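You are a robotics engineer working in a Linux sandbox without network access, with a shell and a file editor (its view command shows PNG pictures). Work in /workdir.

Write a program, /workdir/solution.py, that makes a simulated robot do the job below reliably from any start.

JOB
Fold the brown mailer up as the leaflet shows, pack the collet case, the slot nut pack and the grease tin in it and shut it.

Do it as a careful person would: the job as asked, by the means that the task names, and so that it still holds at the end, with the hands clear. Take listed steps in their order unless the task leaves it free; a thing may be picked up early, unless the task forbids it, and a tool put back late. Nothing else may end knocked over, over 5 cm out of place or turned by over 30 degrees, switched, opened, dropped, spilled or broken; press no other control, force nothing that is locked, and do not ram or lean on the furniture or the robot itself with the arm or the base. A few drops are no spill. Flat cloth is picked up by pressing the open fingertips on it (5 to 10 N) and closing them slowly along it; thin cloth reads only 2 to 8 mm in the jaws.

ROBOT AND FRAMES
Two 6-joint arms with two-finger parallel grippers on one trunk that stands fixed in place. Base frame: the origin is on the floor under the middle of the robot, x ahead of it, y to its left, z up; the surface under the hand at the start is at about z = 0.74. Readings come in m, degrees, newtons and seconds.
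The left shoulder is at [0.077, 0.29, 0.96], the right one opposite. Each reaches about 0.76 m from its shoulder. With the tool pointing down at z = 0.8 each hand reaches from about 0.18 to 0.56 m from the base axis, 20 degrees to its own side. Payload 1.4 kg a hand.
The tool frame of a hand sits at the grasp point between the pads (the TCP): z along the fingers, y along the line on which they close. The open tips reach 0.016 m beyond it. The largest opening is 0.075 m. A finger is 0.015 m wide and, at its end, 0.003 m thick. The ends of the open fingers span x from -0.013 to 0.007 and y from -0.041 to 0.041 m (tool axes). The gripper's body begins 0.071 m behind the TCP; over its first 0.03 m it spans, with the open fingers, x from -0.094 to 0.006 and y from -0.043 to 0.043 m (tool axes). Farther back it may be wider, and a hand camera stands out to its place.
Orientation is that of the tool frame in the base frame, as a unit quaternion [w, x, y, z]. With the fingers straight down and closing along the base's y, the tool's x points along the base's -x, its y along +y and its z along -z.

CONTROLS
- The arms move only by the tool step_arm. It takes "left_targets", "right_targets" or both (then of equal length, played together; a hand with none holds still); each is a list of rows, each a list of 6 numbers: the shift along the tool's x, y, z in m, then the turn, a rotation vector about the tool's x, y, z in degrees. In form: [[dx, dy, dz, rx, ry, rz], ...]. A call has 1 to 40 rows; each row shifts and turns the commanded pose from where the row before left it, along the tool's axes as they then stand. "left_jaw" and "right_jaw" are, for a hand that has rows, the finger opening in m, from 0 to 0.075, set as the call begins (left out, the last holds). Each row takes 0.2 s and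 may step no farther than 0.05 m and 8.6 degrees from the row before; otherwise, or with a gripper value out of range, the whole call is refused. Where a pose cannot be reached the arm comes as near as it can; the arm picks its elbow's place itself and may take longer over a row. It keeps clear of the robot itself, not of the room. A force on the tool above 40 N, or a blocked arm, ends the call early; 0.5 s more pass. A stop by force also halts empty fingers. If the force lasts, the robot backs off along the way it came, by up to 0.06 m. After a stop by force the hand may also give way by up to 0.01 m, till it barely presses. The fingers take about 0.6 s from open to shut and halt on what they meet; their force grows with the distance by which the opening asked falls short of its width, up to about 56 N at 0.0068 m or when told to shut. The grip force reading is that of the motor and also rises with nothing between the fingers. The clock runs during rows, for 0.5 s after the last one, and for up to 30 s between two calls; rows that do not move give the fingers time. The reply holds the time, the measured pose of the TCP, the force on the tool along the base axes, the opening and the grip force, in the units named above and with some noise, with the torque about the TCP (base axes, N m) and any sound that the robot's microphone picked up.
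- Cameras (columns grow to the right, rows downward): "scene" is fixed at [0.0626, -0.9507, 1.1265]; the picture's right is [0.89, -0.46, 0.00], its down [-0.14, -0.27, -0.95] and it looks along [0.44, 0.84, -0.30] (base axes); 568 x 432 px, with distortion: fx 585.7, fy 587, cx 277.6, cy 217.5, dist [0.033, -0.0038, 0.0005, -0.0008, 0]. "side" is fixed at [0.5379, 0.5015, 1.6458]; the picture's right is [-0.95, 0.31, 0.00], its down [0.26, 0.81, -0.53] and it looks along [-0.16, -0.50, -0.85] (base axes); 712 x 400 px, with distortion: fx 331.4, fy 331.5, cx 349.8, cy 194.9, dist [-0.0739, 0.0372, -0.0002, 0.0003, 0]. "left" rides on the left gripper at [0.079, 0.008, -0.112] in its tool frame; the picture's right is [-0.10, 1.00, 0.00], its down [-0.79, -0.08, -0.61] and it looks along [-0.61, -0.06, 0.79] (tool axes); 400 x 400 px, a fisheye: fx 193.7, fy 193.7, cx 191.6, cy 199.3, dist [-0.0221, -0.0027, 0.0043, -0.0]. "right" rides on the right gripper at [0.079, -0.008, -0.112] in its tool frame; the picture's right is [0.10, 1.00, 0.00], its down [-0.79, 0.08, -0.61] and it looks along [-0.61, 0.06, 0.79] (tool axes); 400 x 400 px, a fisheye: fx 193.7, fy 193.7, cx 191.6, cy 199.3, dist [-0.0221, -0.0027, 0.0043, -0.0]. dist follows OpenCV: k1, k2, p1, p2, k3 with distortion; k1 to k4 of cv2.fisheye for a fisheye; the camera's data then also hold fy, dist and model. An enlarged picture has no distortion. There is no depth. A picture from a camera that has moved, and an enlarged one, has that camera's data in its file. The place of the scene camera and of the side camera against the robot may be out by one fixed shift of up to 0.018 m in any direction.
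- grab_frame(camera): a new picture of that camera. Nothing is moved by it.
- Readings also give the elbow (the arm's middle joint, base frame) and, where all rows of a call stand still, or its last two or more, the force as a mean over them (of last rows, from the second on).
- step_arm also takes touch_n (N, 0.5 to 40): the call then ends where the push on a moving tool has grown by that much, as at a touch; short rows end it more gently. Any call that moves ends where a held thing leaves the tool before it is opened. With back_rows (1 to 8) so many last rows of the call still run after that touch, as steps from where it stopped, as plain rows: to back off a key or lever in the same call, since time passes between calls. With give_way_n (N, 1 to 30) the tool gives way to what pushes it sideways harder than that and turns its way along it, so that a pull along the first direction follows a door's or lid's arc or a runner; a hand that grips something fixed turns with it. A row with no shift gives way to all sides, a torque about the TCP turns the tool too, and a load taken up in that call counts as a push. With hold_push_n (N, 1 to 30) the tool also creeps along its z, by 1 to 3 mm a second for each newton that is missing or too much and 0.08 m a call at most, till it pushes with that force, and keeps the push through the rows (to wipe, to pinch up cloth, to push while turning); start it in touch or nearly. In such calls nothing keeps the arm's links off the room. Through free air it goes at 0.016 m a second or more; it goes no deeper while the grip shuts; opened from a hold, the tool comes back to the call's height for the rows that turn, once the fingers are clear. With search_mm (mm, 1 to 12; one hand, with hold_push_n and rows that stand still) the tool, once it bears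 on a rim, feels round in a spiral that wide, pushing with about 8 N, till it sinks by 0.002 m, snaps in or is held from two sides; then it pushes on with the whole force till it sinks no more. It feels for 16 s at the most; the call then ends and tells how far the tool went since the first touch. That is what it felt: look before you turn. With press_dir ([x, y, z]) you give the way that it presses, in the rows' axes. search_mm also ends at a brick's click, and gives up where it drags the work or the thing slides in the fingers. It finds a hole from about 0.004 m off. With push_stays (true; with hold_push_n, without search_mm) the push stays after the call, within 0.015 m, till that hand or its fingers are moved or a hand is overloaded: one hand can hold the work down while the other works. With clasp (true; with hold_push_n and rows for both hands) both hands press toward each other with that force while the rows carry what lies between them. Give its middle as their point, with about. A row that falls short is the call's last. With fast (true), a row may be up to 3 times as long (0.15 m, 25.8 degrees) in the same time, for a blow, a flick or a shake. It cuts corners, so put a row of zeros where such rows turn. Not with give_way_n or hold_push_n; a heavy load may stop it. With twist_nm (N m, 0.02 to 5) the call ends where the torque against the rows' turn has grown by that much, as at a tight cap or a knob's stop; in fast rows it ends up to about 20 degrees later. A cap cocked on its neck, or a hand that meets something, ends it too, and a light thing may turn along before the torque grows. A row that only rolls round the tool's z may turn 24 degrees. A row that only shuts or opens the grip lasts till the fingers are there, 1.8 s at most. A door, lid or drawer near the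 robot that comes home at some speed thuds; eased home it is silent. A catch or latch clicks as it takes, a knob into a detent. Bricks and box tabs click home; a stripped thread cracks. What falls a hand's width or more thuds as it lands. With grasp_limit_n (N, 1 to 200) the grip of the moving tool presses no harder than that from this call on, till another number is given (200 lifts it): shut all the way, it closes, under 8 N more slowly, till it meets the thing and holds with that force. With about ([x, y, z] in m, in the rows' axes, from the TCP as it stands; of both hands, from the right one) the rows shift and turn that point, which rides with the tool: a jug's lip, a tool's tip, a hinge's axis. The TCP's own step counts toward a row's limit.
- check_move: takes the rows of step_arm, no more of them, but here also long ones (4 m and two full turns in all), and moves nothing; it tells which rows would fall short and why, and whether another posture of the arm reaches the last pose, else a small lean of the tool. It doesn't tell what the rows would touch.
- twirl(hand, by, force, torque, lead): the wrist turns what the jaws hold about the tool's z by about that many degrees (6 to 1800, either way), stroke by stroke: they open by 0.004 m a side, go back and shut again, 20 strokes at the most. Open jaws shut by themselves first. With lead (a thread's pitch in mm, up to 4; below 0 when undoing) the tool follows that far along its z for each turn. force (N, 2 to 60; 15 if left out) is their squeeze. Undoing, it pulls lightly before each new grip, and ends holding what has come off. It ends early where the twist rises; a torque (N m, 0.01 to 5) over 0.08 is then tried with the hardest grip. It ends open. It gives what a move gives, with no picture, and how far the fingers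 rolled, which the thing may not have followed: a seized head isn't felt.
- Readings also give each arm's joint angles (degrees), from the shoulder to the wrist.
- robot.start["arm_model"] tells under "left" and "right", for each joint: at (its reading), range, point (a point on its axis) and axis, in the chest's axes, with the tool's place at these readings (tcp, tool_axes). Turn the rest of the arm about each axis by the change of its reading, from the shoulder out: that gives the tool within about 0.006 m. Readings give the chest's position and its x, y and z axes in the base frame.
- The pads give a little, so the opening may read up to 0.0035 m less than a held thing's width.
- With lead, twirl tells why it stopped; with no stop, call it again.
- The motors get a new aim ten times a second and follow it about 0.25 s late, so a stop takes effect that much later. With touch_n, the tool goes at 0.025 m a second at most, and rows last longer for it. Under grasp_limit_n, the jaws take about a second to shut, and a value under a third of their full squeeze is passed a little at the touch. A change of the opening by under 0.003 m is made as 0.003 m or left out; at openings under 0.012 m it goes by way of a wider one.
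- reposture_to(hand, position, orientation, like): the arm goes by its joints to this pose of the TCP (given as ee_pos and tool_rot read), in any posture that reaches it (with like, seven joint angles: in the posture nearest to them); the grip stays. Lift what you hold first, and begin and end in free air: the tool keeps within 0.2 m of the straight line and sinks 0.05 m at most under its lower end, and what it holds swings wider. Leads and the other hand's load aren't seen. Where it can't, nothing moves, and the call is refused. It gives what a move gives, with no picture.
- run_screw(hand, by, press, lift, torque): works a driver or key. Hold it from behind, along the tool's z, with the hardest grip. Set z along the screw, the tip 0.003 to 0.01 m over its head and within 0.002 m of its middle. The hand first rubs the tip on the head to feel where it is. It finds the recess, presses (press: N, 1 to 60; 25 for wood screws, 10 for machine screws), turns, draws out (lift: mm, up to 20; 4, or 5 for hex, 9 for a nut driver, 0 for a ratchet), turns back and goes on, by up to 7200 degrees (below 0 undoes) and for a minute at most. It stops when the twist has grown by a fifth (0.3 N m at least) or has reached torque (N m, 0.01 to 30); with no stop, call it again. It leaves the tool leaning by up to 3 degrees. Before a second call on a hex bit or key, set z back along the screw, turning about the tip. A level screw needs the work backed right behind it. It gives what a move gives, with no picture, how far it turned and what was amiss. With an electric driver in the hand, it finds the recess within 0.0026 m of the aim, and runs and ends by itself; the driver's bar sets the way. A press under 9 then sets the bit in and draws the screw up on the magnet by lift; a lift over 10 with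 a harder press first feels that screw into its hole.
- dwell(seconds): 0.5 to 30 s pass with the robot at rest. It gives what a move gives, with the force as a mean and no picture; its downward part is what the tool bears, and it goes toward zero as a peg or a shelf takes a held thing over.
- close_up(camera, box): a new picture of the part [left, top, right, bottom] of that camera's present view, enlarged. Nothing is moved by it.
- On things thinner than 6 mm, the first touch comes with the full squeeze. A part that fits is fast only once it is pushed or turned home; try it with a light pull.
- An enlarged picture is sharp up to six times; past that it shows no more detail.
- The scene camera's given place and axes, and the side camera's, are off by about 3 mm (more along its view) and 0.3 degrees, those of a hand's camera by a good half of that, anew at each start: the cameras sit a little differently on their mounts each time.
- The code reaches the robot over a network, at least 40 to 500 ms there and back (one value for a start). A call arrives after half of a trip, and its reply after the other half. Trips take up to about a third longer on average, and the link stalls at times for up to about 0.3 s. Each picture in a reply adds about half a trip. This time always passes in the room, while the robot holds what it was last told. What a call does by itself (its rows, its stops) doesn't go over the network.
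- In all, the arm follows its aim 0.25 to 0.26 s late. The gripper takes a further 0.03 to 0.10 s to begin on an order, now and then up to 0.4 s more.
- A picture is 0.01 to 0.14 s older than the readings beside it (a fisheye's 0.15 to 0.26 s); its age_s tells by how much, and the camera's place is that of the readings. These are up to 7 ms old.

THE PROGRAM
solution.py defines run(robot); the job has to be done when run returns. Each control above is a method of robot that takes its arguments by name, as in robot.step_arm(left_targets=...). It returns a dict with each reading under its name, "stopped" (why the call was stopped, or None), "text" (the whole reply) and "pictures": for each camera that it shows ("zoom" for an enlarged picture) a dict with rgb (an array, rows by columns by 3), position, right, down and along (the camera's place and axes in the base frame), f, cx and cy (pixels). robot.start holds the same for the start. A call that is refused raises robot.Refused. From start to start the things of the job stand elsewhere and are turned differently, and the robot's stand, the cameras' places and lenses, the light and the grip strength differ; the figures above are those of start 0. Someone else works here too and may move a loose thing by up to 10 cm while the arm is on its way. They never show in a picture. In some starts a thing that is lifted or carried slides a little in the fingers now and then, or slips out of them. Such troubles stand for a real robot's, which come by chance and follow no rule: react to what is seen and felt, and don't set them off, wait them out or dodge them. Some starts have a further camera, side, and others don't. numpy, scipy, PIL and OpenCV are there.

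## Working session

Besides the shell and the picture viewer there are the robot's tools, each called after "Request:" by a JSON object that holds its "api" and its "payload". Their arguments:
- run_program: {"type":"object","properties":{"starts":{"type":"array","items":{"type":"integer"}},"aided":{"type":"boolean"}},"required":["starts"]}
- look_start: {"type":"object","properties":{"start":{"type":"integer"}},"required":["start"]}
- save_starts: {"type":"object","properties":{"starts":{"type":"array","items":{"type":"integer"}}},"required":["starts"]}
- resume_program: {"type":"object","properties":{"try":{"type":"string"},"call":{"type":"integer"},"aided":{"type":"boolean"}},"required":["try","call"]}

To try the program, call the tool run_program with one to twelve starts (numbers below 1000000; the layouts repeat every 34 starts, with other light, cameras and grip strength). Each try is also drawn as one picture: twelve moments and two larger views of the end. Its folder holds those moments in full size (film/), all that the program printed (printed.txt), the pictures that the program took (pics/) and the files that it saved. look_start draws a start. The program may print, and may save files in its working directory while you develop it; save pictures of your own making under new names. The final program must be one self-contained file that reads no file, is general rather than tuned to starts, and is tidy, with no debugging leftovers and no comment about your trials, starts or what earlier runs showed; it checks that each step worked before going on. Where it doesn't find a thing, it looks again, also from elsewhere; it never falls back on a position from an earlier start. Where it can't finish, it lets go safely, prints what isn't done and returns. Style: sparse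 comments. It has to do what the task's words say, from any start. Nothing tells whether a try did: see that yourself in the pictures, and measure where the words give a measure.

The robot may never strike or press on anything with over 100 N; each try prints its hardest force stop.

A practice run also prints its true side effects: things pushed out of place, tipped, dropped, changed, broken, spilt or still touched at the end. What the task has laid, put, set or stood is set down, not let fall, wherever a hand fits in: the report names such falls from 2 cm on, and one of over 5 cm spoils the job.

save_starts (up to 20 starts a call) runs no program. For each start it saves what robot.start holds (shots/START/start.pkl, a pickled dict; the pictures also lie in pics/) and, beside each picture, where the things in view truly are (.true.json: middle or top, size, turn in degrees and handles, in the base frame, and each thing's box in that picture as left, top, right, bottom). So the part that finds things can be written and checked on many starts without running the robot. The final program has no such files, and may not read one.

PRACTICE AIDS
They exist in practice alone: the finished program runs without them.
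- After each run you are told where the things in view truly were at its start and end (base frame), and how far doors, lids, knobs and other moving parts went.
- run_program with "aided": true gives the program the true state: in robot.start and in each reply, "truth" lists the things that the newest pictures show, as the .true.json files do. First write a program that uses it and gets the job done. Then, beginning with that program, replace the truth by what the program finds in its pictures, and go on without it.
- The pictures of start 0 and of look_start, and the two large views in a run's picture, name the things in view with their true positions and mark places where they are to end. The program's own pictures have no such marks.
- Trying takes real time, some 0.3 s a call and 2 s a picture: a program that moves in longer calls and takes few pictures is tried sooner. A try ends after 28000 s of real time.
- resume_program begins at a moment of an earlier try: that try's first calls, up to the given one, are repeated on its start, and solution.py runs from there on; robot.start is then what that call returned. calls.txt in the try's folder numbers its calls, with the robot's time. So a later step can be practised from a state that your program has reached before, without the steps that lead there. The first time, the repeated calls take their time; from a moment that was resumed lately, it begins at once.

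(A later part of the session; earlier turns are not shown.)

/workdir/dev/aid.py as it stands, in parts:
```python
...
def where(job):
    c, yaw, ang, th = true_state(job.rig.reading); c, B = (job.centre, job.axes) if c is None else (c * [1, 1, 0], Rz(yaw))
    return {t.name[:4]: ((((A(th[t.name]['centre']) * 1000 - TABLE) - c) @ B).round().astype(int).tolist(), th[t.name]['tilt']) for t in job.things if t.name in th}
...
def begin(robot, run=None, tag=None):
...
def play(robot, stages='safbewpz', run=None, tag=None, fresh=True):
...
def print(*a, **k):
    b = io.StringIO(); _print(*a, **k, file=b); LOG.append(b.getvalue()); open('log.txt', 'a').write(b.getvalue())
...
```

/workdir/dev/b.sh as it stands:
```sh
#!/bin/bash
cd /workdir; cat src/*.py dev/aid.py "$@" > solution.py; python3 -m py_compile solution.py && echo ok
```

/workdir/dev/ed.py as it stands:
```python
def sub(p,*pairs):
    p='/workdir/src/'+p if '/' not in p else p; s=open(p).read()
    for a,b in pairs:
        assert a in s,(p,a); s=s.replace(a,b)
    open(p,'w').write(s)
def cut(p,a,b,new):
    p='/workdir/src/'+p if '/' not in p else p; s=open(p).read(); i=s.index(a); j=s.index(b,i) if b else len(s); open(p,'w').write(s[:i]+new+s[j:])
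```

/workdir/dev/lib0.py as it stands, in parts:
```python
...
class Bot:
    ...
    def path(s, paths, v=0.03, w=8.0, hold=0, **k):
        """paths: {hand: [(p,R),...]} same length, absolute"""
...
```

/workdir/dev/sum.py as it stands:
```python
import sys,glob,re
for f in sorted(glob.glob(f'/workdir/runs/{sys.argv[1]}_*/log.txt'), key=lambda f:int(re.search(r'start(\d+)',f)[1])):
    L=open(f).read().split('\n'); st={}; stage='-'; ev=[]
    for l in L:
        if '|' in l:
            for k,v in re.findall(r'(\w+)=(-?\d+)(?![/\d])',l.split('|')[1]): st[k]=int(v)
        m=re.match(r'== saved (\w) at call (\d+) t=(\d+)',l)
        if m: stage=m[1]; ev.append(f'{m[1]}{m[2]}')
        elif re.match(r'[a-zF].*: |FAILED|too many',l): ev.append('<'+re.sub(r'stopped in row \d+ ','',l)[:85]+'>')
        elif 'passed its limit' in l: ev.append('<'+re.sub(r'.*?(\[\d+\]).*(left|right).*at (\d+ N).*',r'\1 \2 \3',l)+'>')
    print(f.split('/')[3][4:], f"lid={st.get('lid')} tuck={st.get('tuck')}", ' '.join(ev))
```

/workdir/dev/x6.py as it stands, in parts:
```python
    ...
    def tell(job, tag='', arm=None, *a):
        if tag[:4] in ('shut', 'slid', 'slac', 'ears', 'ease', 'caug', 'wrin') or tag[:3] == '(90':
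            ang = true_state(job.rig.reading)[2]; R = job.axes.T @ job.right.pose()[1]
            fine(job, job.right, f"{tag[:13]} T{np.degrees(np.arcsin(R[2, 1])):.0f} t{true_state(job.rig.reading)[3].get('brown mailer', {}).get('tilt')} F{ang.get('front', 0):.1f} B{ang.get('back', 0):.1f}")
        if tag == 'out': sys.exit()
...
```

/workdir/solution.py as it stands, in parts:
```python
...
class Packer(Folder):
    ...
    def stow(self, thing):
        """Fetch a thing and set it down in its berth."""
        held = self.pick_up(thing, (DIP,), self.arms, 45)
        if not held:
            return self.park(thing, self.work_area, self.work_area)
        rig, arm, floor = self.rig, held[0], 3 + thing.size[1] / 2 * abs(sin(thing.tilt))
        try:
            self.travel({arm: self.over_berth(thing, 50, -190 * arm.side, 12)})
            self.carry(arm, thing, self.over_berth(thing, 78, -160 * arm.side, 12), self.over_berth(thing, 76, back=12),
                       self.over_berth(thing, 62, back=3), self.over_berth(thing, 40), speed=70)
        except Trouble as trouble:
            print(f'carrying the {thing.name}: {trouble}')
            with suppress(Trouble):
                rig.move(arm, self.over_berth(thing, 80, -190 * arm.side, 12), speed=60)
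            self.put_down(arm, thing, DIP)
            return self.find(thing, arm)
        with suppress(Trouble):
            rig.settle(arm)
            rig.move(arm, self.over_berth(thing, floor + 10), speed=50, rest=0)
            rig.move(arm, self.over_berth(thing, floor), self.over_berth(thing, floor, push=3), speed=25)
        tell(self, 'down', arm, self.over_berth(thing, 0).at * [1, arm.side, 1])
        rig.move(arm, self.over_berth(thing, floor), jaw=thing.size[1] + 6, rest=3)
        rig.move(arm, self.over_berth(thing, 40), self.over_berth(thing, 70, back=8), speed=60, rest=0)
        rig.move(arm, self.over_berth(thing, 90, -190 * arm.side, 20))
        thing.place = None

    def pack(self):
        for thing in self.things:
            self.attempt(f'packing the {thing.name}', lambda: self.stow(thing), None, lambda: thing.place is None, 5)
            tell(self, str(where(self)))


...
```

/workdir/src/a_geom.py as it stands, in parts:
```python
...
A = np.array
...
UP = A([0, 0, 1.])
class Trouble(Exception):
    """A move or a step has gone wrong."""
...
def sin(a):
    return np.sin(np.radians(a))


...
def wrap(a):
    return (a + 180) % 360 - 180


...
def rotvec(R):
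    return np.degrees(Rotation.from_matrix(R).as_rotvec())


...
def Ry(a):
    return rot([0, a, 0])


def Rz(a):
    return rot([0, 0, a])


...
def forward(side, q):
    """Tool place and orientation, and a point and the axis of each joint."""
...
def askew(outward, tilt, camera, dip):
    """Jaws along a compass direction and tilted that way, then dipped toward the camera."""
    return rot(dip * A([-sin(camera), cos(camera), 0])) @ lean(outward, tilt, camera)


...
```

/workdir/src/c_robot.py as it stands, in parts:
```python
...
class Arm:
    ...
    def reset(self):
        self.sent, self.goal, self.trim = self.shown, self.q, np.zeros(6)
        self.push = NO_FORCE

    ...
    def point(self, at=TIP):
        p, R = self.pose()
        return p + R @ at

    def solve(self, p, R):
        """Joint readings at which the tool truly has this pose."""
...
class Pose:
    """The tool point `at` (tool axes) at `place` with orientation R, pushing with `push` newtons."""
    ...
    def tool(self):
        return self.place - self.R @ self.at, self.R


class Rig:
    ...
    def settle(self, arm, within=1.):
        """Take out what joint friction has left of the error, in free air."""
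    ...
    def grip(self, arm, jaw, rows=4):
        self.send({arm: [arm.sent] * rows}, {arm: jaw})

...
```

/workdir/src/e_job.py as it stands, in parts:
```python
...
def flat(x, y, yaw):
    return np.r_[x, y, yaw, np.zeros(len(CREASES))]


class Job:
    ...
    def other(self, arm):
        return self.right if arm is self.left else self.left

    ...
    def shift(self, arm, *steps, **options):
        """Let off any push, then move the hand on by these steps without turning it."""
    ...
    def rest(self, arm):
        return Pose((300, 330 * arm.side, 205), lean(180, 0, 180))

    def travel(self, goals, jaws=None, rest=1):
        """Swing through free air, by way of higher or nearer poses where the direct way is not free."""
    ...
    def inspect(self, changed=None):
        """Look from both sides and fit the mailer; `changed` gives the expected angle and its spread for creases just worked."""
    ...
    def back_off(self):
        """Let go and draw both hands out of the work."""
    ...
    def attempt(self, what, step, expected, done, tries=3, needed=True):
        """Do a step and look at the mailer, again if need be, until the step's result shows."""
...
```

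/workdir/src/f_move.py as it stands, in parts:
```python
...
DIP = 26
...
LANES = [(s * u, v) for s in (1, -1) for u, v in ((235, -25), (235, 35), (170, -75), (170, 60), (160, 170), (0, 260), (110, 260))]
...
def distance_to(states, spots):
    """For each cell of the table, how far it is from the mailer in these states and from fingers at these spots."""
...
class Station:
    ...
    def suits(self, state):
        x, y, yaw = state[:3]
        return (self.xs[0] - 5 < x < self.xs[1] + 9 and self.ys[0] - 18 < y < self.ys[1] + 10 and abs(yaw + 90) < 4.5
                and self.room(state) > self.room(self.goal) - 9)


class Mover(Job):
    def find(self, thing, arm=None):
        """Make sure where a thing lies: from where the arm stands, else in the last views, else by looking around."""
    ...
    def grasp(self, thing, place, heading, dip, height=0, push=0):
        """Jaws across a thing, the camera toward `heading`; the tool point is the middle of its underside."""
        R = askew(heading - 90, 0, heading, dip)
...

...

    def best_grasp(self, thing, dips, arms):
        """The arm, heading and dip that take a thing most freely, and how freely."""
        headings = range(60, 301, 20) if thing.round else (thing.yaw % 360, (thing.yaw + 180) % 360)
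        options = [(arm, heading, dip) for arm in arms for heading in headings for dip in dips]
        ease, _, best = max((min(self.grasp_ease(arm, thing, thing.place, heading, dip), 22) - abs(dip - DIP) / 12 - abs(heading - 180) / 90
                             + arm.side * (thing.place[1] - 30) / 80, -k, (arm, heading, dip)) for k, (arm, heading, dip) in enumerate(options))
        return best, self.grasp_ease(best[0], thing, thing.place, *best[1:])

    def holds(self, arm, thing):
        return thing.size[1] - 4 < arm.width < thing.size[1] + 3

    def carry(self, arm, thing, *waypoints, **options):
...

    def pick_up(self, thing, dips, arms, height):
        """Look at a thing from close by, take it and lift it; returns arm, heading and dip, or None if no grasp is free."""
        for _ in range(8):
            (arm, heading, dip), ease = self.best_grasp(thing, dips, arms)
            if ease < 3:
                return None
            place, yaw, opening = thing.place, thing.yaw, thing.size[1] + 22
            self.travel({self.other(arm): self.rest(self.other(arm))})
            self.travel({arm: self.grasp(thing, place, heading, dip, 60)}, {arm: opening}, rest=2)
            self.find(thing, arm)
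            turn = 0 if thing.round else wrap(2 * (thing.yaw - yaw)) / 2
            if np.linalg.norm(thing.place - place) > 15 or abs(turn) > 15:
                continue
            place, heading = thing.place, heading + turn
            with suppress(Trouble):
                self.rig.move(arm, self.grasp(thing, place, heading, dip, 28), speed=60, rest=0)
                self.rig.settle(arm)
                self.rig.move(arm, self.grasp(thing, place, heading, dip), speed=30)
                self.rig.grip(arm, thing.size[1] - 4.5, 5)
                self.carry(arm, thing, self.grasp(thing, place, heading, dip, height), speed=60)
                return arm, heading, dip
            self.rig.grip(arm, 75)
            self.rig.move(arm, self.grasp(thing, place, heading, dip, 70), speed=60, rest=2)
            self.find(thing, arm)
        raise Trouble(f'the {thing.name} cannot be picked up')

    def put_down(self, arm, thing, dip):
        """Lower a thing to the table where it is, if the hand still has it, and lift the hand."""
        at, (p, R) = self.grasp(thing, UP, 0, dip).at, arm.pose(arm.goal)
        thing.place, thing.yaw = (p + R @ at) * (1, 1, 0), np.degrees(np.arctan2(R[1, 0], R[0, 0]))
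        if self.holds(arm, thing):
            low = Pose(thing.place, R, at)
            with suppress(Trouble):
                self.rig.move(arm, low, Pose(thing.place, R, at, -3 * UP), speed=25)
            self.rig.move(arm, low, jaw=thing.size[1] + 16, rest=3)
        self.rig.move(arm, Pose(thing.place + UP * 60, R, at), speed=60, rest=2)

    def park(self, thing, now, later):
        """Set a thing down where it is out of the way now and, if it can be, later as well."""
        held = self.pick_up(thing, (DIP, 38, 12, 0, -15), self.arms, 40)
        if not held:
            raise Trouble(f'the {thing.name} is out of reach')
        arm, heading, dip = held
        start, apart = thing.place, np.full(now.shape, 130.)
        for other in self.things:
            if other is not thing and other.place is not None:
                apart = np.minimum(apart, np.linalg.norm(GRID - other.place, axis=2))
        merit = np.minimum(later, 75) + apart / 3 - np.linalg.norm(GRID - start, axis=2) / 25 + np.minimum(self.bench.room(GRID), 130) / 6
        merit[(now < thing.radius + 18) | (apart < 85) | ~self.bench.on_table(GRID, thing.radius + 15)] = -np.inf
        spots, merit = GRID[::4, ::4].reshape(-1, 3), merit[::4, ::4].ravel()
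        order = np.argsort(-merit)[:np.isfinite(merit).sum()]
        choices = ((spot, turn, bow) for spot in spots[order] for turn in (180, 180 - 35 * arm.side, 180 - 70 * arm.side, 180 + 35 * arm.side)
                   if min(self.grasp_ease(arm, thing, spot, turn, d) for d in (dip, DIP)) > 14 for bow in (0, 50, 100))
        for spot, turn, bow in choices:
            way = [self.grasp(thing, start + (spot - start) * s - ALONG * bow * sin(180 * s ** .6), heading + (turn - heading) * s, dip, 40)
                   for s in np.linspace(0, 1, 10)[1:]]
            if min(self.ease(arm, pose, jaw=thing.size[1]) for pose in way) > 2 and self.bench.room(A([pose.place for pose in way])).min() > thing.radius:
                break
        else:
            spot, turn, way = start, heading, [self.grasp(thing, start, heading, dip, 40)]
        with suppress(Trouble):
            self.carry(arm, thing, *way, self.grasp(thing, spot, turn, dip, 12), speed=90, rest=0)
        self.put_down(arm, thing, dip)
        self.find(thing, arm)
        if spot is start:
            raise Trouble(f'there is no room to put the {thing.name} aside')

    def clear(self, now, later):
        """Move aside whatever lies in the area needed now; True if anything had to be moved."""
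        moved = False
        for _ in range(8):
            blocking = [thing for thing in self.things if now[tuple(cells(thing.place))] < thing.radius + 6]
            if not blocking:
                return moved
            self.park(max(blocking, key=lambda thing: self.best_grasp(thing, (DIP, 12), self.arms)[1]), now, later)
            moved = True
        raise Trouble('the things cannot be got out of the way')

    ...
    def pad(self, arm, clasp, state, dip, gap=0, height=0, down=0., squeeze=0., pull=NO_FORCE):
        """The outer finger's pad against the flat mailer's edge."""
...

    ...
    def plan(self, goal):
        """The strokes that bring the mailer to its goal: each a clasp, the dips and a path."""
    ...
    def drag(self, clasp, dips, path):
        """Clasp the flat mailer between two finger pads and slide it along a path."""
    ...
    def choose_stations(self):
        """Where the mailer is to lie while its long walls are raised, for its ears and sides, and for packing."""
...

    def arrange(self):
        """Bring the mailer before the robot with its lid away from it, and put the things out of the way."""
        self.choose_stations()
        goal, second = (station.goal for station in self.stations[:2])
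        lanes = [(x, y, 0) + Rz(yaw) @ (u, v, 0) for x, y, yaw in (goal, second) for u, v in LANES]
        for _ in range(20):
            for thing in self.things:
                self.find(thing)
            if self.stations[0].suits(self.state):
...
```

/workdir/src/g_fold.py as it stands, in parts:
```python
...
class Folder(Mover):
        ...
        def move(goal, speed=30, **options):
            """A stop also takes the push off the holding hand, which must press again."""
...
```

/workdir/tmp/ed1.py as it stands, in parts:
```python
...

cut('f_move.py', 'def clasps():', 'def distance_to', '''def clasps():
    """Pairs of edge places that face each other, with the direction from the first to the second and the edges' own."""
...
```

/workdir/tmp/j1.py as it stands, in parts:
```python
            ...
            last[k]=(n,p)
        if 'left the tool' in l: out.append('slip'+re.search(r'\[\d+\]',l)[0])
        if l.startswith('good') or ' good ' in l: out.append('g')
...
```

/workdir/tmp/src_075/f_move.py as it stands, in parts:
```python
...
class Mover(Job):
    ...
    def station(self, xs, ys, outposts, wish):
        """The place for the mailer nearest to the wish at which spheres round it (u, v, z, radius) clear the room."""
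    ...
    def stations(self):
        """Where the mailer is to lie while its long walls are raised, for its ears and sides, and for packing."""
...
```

```bash
cd /workdir && sed -i "s/if 'left the tool' in l:/if 'left the tool' in l and 'stopped:' in l and l.startswith('  ['):/" tmp/j1.py && python3 tmp/j1.py | awk 'NF>2'; grep -c "good" runs/113*/log.txt runs/101*/log.txt | grep -v ":1"
```

```text
076_start40 g slip[308]
076_start73 g slip[288]
076_start79 g slip[303]
093_start68 g slip[374]
093_start69 g slip[358]
093_start72 g slip[67]
093_start84 g collet@64 jump 15 (dn 3)
093_start91 g collet@53 jump 85 (dn 6)
113_start107 g slip[388]
113_start110 g collet@46 jump 46 (dn 4) collet@49 jump 56 (dn 3) collet@52 jump 34 (dn 3) collet@56 jump 43 (dn 4) collet@59 jump 33 (dn 3) collet@62 jump 43 (dn 3) collet@65 jump 37 (dn 3)
113_start124 g grease@780 jump 61 (dn 7)
113_start130 g slip[73]
113_start133 g slip[435] slip[454] slip[494]
runs/101_start85/log.txt:0
```

```bash
cd /workdir && sed -n 1,22p runs/113_start110/log.txt | cut -c1-200; python3 dev/sum.py 113 | cut -c1-330
```

```text
[36] good [1, 1, 1, 1, 1, 1, 1, 1, 1, 1, 1, 1, 1, 1, 1, 1, 1, 1, 1] | 318,165 y170.9 t0 
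[36] seen [322.3 163.2 170.8] err [ 4.3 -1.8 -0.1] 
stations [376.  75. -90.] [362. 135. -90.] [392.   33.6 -90. ]
== saved s at call 36 t=68
[42] collet [484.  18.] err [ 2. -4.] 1
[46] collet [465.  -23.5] err [-17.  -45.5] 87
[49] collet [454.  31.] err [-28.   9.] -21
[52] collet [486.  20.] err [ 4. -2.] -1
[56] collet [461. -15.] err [-21. -37.] 58
[59] collet [449.  16.] err [-33.  -6.] 16
[62] collet [465. -24.] err [-17. -46.] -88
[65] collet [453.   11.5] err [-29.  -10.5] 33
FAILED Trouble('the collet case cannot be picked up') [('arrange', 1241), ('clear', 1113), ('park', 1078), ('pick_up', 1063)]
[65]  | 318,165 y170.9 t0 
start102 lid=None tuck=None s40 <[80] right 45 N> <sliding the mailer: (right hand): the force on the tool passed its limit at 45 N (the> a107 <raising the front wall: the left arm cannot reach> <raising the front wall: the left arm cannot reach> <raising the front wall: the left arm cannot reach> <[183] right 40 N> <raising the
start103 lid=91 tuck=88 s40 a53 <[78] right 40 N> <raising the front wall: (right hand): the force on the tool passed its limit at 40 N > f89 b122 e177 <[193] right 40 N> <rolling a side wall in: (right hand): the force on the tool passed its limit at 40 N > w321 p420 z469
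start104 lid=91 tuck=88 s40 a56 f80 b113 e170 w300 p389 z435
start106 lid=91 tuck=88 s40 a95 f118 b152 e231 <[277] left 40 N> w381 p465 z511
start107 lid=91 tuck=88 s38 a85 f108 b142 e188 w331 <carrying the grease tin: (left hand): the held thing left the tool; the commanded pos> p424 z471
start108 lid=91 tuck=88 s40 a74 <[94] right 40 N> <raising the front wall: (right hand): the force on the tool passed its limit at 40 N > f105 b138 e207 w333 p399 z446
start109 lid=91 tuck=88 s36 a84 f110 b141 e187 w318 p386 z432
start110 lid=None tuck=None s36 <FAILED Trouble('the collet case cannot be picked up') [('arrange', 1241), ('clear', 1>
start124 lid=91 tuck=88 s40 a83 f108 b142 e198 w586 <packing the collet case: the collet case cannot be picked up> p800 z847
start127 lid=91 tuck=88 s40 <[42] right 40 N> <sliding the mailer: (right hand): the force on the tool passed its limit at 40 N (the> <sliding the mailer: a finger slips off the edge> <sliding the mailer: a finger slips off the edge> a102 <[119] right 40 N> <raising the front wall: (right hand): the force on the tool passed its 
start130 lid=91 tuck=88 s36 a129 f153 b187 e243 w370 p439 z488
start133 lid=91 tuck=88 s40 <sliding the mailer: a finger slips off the edge> a123 <[143] right 40 N> <raising the front wall: (right hand): the force on the tool passed its limit at 40 N > f154 <[165] right 40 N> <raising the back wall: (right hand): the force on the tool passed its limit at 40 N (> b207 e253 w394 <carrying the
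```

```bash
cd /workdir && cat > tmp/e1.py <<'E'
import sys; sys.path.insert(0,'dev')
from ed import *
sub('f_move.py',("return thing.size[1] - 4 < arm.width < thing.size[1] + 3","return thing.size[1] - 2.7 < arm.width < thing.size[1] + 3"))
cut('f_move.py',"    def pick_up(self","    def put_down(self",'''    def pick_up(self, thing, dips, height):
        """Look at a thing from close by, take it and lift it; returns arm, heading and dip, or None if no grasp is free."""
        least = 3
        for _ in range(8):
            (arm, heading, dip), ease = self.best_grasp(thing, dips)
            if ease < least:
                return None
            place, yaw = thing.place, thing.yaw
            self.travel({self.other(arm): self.rest(self.other(arm))})
            with suppress(Trouble):
                self.travel({arm: self.grasp(thing, place, heading, dip, 60)}, {arm: thing.size[1] + 22}, rest=2)
            self.find(thing, arm)
            turn = 0 if thing.round else wrap(2 * (thing.yaw - yaw)) / 2
            if np.linalg.norm(thing.place - place) > 15 or abs(turn) > 15:
                continue
            place, heading = thing.place, heading + turn
            try:
                self.rig.move(arm, self.grasp(thing, place, heading, dip, 28), speed=60, rest=0)
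                self.rig.settle(arm)
                self.rig.move(arm, self.grasp(thing, place, heading, dip), speed=30)
                self.rig.grip(arm, thing.size[1] - 4.5, 5)
                self.carry(arm, thing, self.grasp(thing, place, heading, dip, height), speed=60)
                return arm, heading, dip
            except Trouble as trouble:
                print(f'picking up the {thing.name}: {trouble}')
                if 'reach' in str(trouble):
                    least = min(ease + 4, 22)
            if self.holds(arm, thing):
                self.put_down(arm, thing, dip)
            else:
                self.back_off()
            self.find(thing, arm)
        raise Trouble(f'the {thing.name} cannot be picked up')

''')
sub('f_move.py',("def best_grasp(self, thing, dips, arms):","def best_grasp(self, thing, dips):"),
 ("for arm in arms for heading in headings for dip in dips]","for arm in self.arms for heading in headings for dip in dips]"),
 ("self.pick_up(thing, (DIP, 38, 12, 0, -15), self.arms, 40)","self.pick_up(thing, (DIP, 38, 12, 0, -15), 40)"),
 ("self.best_grasp(thing, (DIP, 12), self.arms)[1]","self.best_grasp(thing, (DIP, 12))[1]"))
E
python3 tmp/e1.py; cat dev/ed.py
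```

```text
def sub(p,*pairs):
    p='/workdir/src/'+p if '/' not in p else p; s=open(p).read()
    for a,b in pairs:
        assert a in s,(p,a); s=s.replace(a,b)
    open(p,'w').write(s)
def cut(p,a,b,new):
    p='/workdir/src/'+p if '/' not in p else p; s=open(p).read(); i=s.index(a); j=s.index(b,i) if b else len(s); open(p,'w').write(s[:i]+new+s[j:])
```

```bash
cd /workdir && cat > src/h_pack.py <<'E'


# ---------------------------------------------------------------- packing
class Packer(Folder):
    def in_box(self, thing, height, spot, push=0):
        """The hand with a thing over a spot (u, v) of the box, leaning away from the side wall next to its berth."""
        place = self.centre + self.axes @ (*spot, height)
        return Pose(place, self.axes @ Ry(thing.tilt) @ askew(180, 0, -90, DIP), self.grasp(thing, place, 0, DIP).at, -push * UP)

    def spot(self, thing):
        return ((thing.place - self.centre) @ self.axes)[:2]

    def inside(self, thing):
        return (abs(self.spot(thing)) < (75, 45)).all()

    def fetch(self, thing):
        """Bring a thing from the table to just above its berth; returns the hand that has it, if any."""
        held = self.pick_up(thing, (DIP,), 45)
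        if not held:
            return self.park(thing, self.work_area, self.work_area)
        arm, (u, v) = held[0], thing.berth
        beside = -190 * arm.side, v - 12
        try:
            self.travel({arm: self.in_box(thing, 50, beside)})
            self.carry(arm, thing, self.in_box(thing, 78, (-160 * arm.side, v - 12)), self.in_box(thing, 76, (u, v - 12)),
                       self.in_box(thing, 62, (u, v - 3)), self.in_box(thing, 40, (u, v)), speed=70)
            return arm
        except Trouble as trouble:
            print(f'carrying the {thing.name}: {trouble}')
        lost = arm.point() * (1, 1, 0)
        with suppress(Trouble):
            self.shift(arm, UP * max(90 - arm.point()[2], 0), speed=60)
            if self.holds(arm, thing):
                self.rig.move(arm, self.in_box(thing, 80, beside), speed=60)
                self.put_down(arm, thing, DIP)
            else:
                thing.place = lost
        self.find(thing, arm)

    def retake(self, thing):
        """Take up a thing that has fallen into the box and bring it over its berth."""
        spot = self.spot(thing)
        arm = self.left if spot[0] < 0 else self.right
        self.travel({self.other(arm): self.rest(self.other(arm))})
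        self.travel({arm: self.in_box(thing, 70, spot)}, {arm: thing.size[1] + 14})
        self.rig.settle(arm)
        self.rig.move(arm, self.in_box(thing, 5, spot), speed=30)
        self.rig.grip(arm, thing.size[1] - 4.5, 5)
        self.carry(arm, thing, self.in_box(thing, 30, spot), self.in_box(thing, 30, thing.berth), speed=40)
        return arm

    def stow(self, thing):
        """Set a thing down in its berth and look whether it lies there."""
        rig, arm = self.rig, self.retake(thing) if self.inside(thing) else self.fetch(thing)
        if arm:
            (u, v), floor = thing.berth, 3 + thing.size[1] / 2 * abs(sin(thing.tilt))
            low = self.in_box(thing, floor, (u, v))
            with suppress(Trouble):
                rig.settle(arm)
                rig.move(arm, self.in_box(thing, floor + 10, (u, v)), speed=50, rest=0)
                rig.move(arm, low, self.in_box(thing, floor, (u, v), 3), speed=25)
            tell(self, 'down', arm, low.at * [1, arm.side, 1])
            thing.place, thing.yaw = low.place * (1, 1, 0), self.state[2] + 90
            rig.move(arm, low, jaw=thing.size[1] + 6, rest=3)
            rig.move(arm, self.in_box(thing, 40, (u, v)), self.in_box(thing, 70, (u, v - 8)), speed=60, rest=2)
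            self.find(thing, arm)
            rig.move(arm, self.in_box(thing, 90, (-190 * arm.side, v - 20)))

    def pack(self):
        for thing in self.things:
            self.attempt(f'packing the {thing.name}', lambda: self.stow(thing), None,
                         lambda: (abs(self.spot(thing) - thing.berth) < 15).all(), 5, needed=False)
            tell(self, f'{self.spot(thing)} {where(self)}')
            if not self.inside(thing):
                raise Trouble(f'the {thing.name} is not in the mailer')
E
cat > tmp/e2.py <<'E'
import sys; sys.path.insert(0,'dev')
from ed import *
cut('f_move.py',"    def arrange(self):",None,'''    def make_way(self):
        """Put aside what is in the way, or else slide the mailer on by one stroke; True once all is in place."""
        goal, second = (station.goal for station in self.stations[:2])
        lanes = [(x, y, 0) + Rz(yaw) @ (u, v, 0) for x, y, yaw in (goal, second) for u, v in LANES]
        for thing in self.things:
            self.find(thing)
        if self.stations[0].suits(self.state):
            self.work_area = distance_to([self.state, flat(*second)], lanes)
            return not self.clear(self.work_area, self.work_area)
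        strokes = self.plan(goal)
        areas = [([flat(*state) for state in path], [self.pad(arm, clasp, state, 0, 8).place for state in path for arm in self.arms])
                 for clasp, _, path in strokes]
        later = distance_to(sum((area[0] for area in areas), [flat(*second)]), sum((area[1] for area in areas), lanes))
        if not self.clear(distance_to(*areas[0]), later):
            self.aimed = strokes[0]
            self.drag(*strokes[0])

    def arrange(self):
        """Bring the mailer before the robot with its lid away from it, and put the things out of the way."""
        self.choose_stations()
        troubles = 0
        for _ in range(24):
            self.aimed = None
            try:
                if self.make_way():
                    return
            except Trouble as trouble:
                print(f'bringing the mailer into place: {trouble}')
                self.back_off()
                troubles += 1
                if troubles > 8:
                    break
            self.inspect()
            if self.aimed and (abs(wrap(self.state[:3] - self.aimed[2][-1])) > (20, 20, 8)).any():
                self.slips.append(self.aimed[0][0].tolist())
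        raise Trouble('the mailer cannot be brought into place')
''')
E
python3 tmp/e2.py
cat > dev/x8.py <<'E'
def run(robot): play(robot, 'p', '113_start127', 'w')
E
dev/b.sh dev/x8.py
```

```text
ok
```

Request:
{"api": "resume_program", "payload": {"try": "113_start127", "call": 352, "aided": true}}

```text
start 127: the program ran to its end; ended at 962 s after 157 calls; force stops 2, the hardest at 40 N; side effects: none; picture: runs/133_start127/film.png
truly, at the start (base frame, m): brown mailer middle [0.367, -0.035, 0.741], turned -25.0 degrees; collet case middle [0.222, -0.348, 0.75], turned -17.0 degrees; brown mailer inside top [0.369, -0.031, 0.743], turned -25.0 degrees; slot nut pack middle [0.253, -0.206, 0.751], turned -170.0 degrees; grease tin middle [0.238, 0.28, 0.749], turned -63.0 degrees; brown mailer left outer wall middle [0.259, 0.017, 0.741], turned to -0.0 degrees (shut 90.0, open 0.0); brown mailer left wall top middle [0.232, 0.029, 0.741], turned to 0.0 degrees (shut 90.0, open 0.0); brown mailer left back ear middle [0.299, 0.085, 0.741], turned to 0.0 degrees (shut 90.0, open 0.0); brown mailer left inner wall middle [0.206, 0.042, 0.741], turned to 0.0 degrees (shut 90.0, open 0.0); brown mailer left front ear middle [0.231, -0.058, 0.741], turned to -0.0 degrees (shut 90.0, open 0.0); brown mailer left lid wing middle [0.345, 0.154, 0.741], turned to 0.0 degrees (shut 90.0, open 0.0); brown mailer back wall middle [0.402, 0.038, 0.741], turned to -0.0 degrees (shut 90.0, open 0.0); brown mailer front wall middle [0.333, -0.107, 0.741], turned to 0.0 degrees (shut 90.0, open 0.0); brown mailer lid middle [0.436, 0.109, 0.741], turned to -0.0 degrees (shut 90.0, open 0.0); brown mailer right front ear middle [0.436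, -0.155, 0.741], turned to -0.0 degrees (shut 90.0, open 0.0); brown mailer tuck flap middle [0.468, 0.177, 0.741], turned to -0.0 degrees (shut 90.0, open 0.0)
truly, at the end (base frame, m): brown mailer middle [0.395, 0.032, 0.741], turned -90.0 degrees; collet case middle [0.316, -0.332, 0.75], turned 146.0 degrees; brown mailer inside top [0.399, 0.032, 0.743], turned -90.0 degrees; slot nut pack middle [0.253, -0.206, 0.751], turned -170.0 degrees; grease tin middle [0.238, 0.28, 0.749], turned -63.0 degrees; brown mailer right lid wing middle [0.449, -0.069, 0.848], turned to 1.0 degrees (shut 90.0, open 0.0); brown mailer left lid wing middle [0.449, 0.133, 0.848], turned to 3.2 degrees (shut 90.0, open 0.0); brown mailer left wall top middle [0.395, 0.123, 0.795], turned to 80.9 degrees (shut 90.0, open 0.0); brown mailer right wall top middle [0.395, -0.058, 0.795], turned to 81.5 degrees (shut 90.0, open 0.0); brown mailer tuck flap middle [0.45, 0.032, 0.922], turned to 0.2 degrees (shut 90.0, open 0.0); brown mailer left outer wall middle [0.395, 0.126, 0.768], turned to 89.5 degrees (shut 90.0, open 0.0); brown mailer left front ear middle [0.364, 0.123, 0.767], turned to 89.5 degrees (shut 90.0, open 0.0); brown mailer left inner wall middle [0.395, 0.119, 0.77], turned to 98.3 degrees (shut 90.0, open 0.0); brown mailer right outer wall middle [0.395, -0.061, 0.768], turned to 89.5 degrees (shut 90.0, open 0.0); brown mailer left back ear middle [0.426, 0.122, 0.767], turned to 89.5 degrees (shut 90.0, open 0.0); brown mailer right inner wall middle [0.395, -0.054, 0.769], turned to 97.6 degrees (shut 90.0, open 0.0)
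truly, parts that move: brown mailer left outer wall turns from 90 (shut) to 0 (open) degrees: -0 at the start, -0.8 to 90.5 on the way, 89.5 at the end; brown mailer left wall top turns from 90 (shut) to 0 (open) degrees: 0 at the start, -0.2 to 98.4 on the way, 80.9 at the end; brown mailer left back ear turns from 90 (shut) to 0 (open) degrees: 0 at the start, -4.6 to 134.3 on the way, 89.5 at the end; brown mailer left inner wall turns from 90 (shut) to 0 (open) degrees: 0 at the start, -0.1 to 110 on the way, 98.3 at the end; brown mailer left front ear turns from 90 (shut) to 0 (open) degrees: -0 at the start, -2.1 to 146.6 on the way, 89.5 at the end; brown mailer left lid wing turns from 90 (shut) to 0 (open) degrees: 0 at the start, -5.8 to 33.1 on the way, 3.2 at the end; brown mailer back wall turns from 90 (shut) to 0 (open) degrees: -0 at the start, -0 to 89.8 on the way, 89.2 at the end; brown mailer front wall turns from 90 (shut) to 0 (open) degrees: 0 at the start, 0 to 138.8 on the way, 89.7 at the end
[509] [364.6 -78.5] {'coll': ([364, -79, 10], 0), 'slot': ([238, -142, 11], 0), 'grea': ([-248, -157, 9], 0)} | 395,32 y-90.0 t0 front=89 back=89 feL=90 beL=90 wingL=3 outerL=90 topL=81 innerL=98 beR=90 outerR=90 topR=82
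FAILED Trouble('the collet case is not in the mailer') [('pack', 1763)]
[509]  | 395,32 y-90.0 t0
```

```bash
cd /workdir && cut -c1-190 runs/133_start127/log.txt | head -50
```

```text
[359] seen [392.9  34.9 -90. ] err [-2.1  2.9 -0. ] 
[362] collet [ 220. -344.] err [-2.  4.] 1
[373] collet [ 238. -349.] err [-1.  3.] 0
[376] seen [393.   35.3 -89.8] err [-2.   3.3  0.2] lid=1/4
[379] collet [ 239.  -347.5] err [0.  4.5] -1
  [380] text: right hand short: row 2 (row 2: the arm would meet the robot's body; short by 0.007 m and 0.0 degrees)
picking up the collet case: a pose is out of reach
  [381] text: right hand short: row 1 (row 1: the arm would meet the robot's body; short by 0.005 m and 0.0 degrees)
[383] collet [ 238. -346.] err [-1.  6.] -1
[390] collet [ 239. -348.] err [0. 4.] 0
[402] collet [ 237.5 -349.5] err [-1.5  2.5] 0
[405] seen [393.3  35.4 -89.8] err [-1.7  3.4  0.2] lid=1/4 wingL=3/6
[408] collet [ 238.  -347.5] err [-1.   4.5] 1
  [411] text: right hand short: row 2 (row 2: the arm would meet the robot's body; short by 0.004 m and 0.0 degrees)
picking up the collet case: a pose is out of reach
  [412] text: right hand short: row 1 (row 1: the arm would meet the robot's body; short by 0.004 m and 1.0 degrees)
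[414] collet [ 237.5 -345.5] err [-1.5  6.5] 0
[421] collet [ 238.5 -347.5] err [-0.5  4.5] 1
[433] collet [ 238. -351.] err [0. 4.] 0
[436] seen [393.   35.7 -90. ] err [-2.   3.7  0. ] lid=1/4 wingL=3/7 topR=82/78
[439] collet [ 237.5 -350. ] err [-0.5  5. ] 1
  [440] text: right hand short: row 2 (row 2: the arm would meet the robot's body; short by 0.011 m and 0.0 degrees)
picking up the collet case: a pose is out of reach
[443] collet [ 237. -348.] err [-1.  7.] 0
[450] collet [ 238. -350.] err [0. 5.] 0
[461] collet [ 236.5 -350. ] err [-0.5  4. ] 0
[464] seen [392.7  35.4 -89.7] err [-2.3  3.4  0.3] back=89/86 lid=1/5 wingL=3/7 topR=82/78
[467] collet [ 236.5 -349.5] err [-0.5  4.5] 0
  [468] text: right hand short: row 2 (row 2: the arm would meet the robot's body; short by 0.011 m and 0.0 degrees)
picking up the collet case: a pose is out of reach
[471] collet [ 234.5 -348. ] err [-2.5  6. ] 2
[478] collet [ 236.5 -349.5] err [-0.5  4.5] 1
picking up the collet case: the collet case is not in the hand
[487] collet [ 267.  -401.5] err [-1.   4.5] 1
[494] collet [ 267.5 -402. ] err [-0.5  4. ] 1
[506] collet [ 315. -329.] err [-1.  3.] 0
[509] seen [392.4  35.8 -89.8] err [-2.6  3.8  0.2] lid=1/4 wingL=3/7 topL=81/78 topR=82/77
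[509] [364.6 -78.5] {'coll': ([364, -79, 10], 0), 'slot': ([238, -142, 11], 0), 'grea': ([-248, -157, 9], 0)} | 395,32 y-90.0 t0 front=89 back=89 feL=90 beL=90 wingL=3 outerL=90 topL=81 inne
FAILED Trouble('the collet case is not in the mailer') [('pack', 1763)]
[509]  | 395,32 y-90.0 t0 
```

```bash
cd /workdir && cat > dev/x9.py <<'E'
def run(robot):
    job = begin(robot, '113_start127', 'w'); arm = job.right; t = job.things[0]
    for a in job.arms: a.reset(); a.adrift = True
    job.travel({a: job.rest(a) for a in job.arms})
    job.travel({arm: job.grasp(t, A([330, -330, 0.]), 215, 26, 70)})
    out = []
    for y in (-430, -350, -270, -190):
        for h in (145, 180, 215, 250, 275):
            for dip in (26, 0):
              for z in (50, 25, 0):
                xs = np.arange(370, 195, -6)
                last, rows, qs = arm.sent, [], []
                for x in (400, *xs):
                    q = arm.solve(*job.grasp(t, A([x, y, 0.]), h, dip, z).tool()); p, R = forward(arm.side, q)[:2]
                    rows.append(np.r_[last[1].T @ (p - last[0]) / 1000, rotvec(last[1].T @ R)].tolist()); last = p, R; qs.append(q)
                r = robot.check_move(right_targets=rows)
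                out.append((y, h, dip, z, xs, A(qs), r['text']))
    pickle.dump(out, open('probe.pkl', 'wb')); _print(out[20][-1][:1200])
E
dev/b.sh dev/x9.py
```

```text
ok
```

Request:
{"api": "resume_program", "payload": {"try": "113_start127", "call": 352}}

```text
start 127: the program ran to its end; ended at 757 s after 126 calls; force stops 0; side effects: none; picture: runs/134_start127/film.png
truly, at the start (base frame, m): brown mailer middle [0.367, -0.035, 0.741], turned -25.0 degrees; collet case middle [0.222, -0.348, 0.75], turned -17.0 degrees; brown mailer inside top [0.369, -0.031, 0.743], turned -25.0 degrees; slot nut pack middle [0.253, -0.206, 0.751], turned -170.0 degrees; grease tin middle [0.238, 0.28, 0.749], turned -63.0 degrees; brown mailer left outer wall middle [0.259, 0.017, 0.741], turned to -0.0 degrees (shut 90.0, open 0.0); brown mailer left wall top middle [0.232, 0.029, 0.741], turned to 0.0 degrees (shut 90.0, open 0.0); brown mailer left back ear middle [0.299, 0.085, 0.741], turned to 0.0 degrees (shut 90.0, open 0.0); brown mailer left inner wall middle [0.206, 0.042, 0.741], turned to 0.0 degrees (shut 90.0, open 0.0); brown mailer left front ear middle [0.231, -0.058, 0.741], turned to -0.0 degrees (shut 90.0, open 0.0); brown mailer left lid wing middle [0.345, 0.154, 0.741], turned to 0.0 degrees (shut 90.0, open 0.0); brown mailer back wall middle [0.402, 0.038, 0.741], turned to -0.0 degrees (shut 90.0, open 0.0); brown mailer front wall middle [0.333, -0.107, 0.741], turned to 0.0 degrees (shut 90.0, open 0.0); brown mailer lid middle [0.436, 0.109, 0.741], turned to -0.0 degrees (shut 90.0, open 0.0); brown mailer right front ear middle [0.436, -0.155, 0.741], turned to -0.0 degrees (shut 90.0, open 0.0);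 brown mailer tuck flap middle [0.468, 0.177, 0.741], turned to -0.0 degrees (shut 90.0, open 0.0)
truly, at the end (base frame, m): brown mailer middle [0.395, 0.032, 0.741], turned -90.0 degrees; collet case middle [0.222, -0.348, 0.75], turned -17.0 degrees; brown mailer inside top [0.399, 0.032, 0.743], turned -90.0 degrees; slot nut pack middle [0.253, -0.206, 0.751], turned -170.0 degrees; grease tin middle [0.238, 0.28, 0.749], turned -63.0 degrees; leaflet middle [0.46, -0.486, 0.873], turned -103.0 degrees; brown mailer left lid wing middle [0.449, 0.133, 0.848], turned to 3.2 degrees (shut 90.0, open 0.0); brown mailer left wall top middle [0.395, 0.123, 0.795], turned to 80.9 degrees (shut 90.0, open 0.0); brown mailer left outer wall middle [0.395, 0.126, 0.768], turned to 89.5 degrees (shut 90.0, open 0.0); brown mailer right front ear middle [0.364, -0.058, 0.767], turned to 89.5 degrees (shut 90.0, open 0.0); brown mailer right wall top middle [0.395, -0.058, 0.795], turned to 81.5 degrees (shut 90.0, open 0.0); brown mailer left inner wall middle [0.395, 0.119, 0.77], turned to 98.3 degrees (shut 90.0, open 0.0); brown mailer right outer wall middle [0.395, -0.061, 0.768], turned to 89.5 degrees (shut 90.0, open 0.0); brown mailer right lid wing middle [0.449, -0.069, 0.848], turned to 1.0 degrees (shut 90.0, open 0.0); brown mailer right inner wall middle [0.395, -0.054, 0.769], turned to 97.6 degrees (shut 90.0, open 0.0); brown mailer tuck flap middle [0.45, 0.032, 0.922], turned to 0.2 degrees (shut 90.0, open 0.0)
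truly, parts that move: brown mailer left outer wall turns from 90 (shut) to 0 (open) degrees: -0 at the start, -0 to 89.5 on the way, 89.5 at the end; brown mailer left wall top turns from 90 (shut) to 0 (open) degrees: 0 at the start, 0 to 80.9 on the way, 80.9 at the end; brown mailer left back ear turns from 90 (shut) to 0 (open) degrees: 0 at the start, 0 to 0 on the way, 0 at the end; brown mailer left inner wall turns from 90 (shut) to 0 (open) degrees: 0 at the start, 0 to 98.3 on the way, 98.3 at the end; brown mailer left front ear turns from 90 (shut) to 0 (open) degrees: -0 at the start, -0 to 89.5 on the way, 89.5 at the end; brown mailer left lid wing turns from 90 (shut) to 0 (open) degrees: 0 at the start, 0 to 3.2 on the way, 3.2 at the end; brown mailer back wall turns from 90 (shut) to 0 (open) degrees: -0 at the start, -0 to -0 on the way, -0 at the end; brown mailer front wall turns from 90 (shut) to 0 (open) degrees: 0 at the start, 0 to 0 on the way, 0 at the end
right hand would fall short: row 22, 23, 24, 25, 26, 27, 28, 29, 30, 31 (row 22: joint 6 at its end (1 is at the shoulder); short by 0.008 m and 1.0 degrees; no clear posture reaches the last pose from here)
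```

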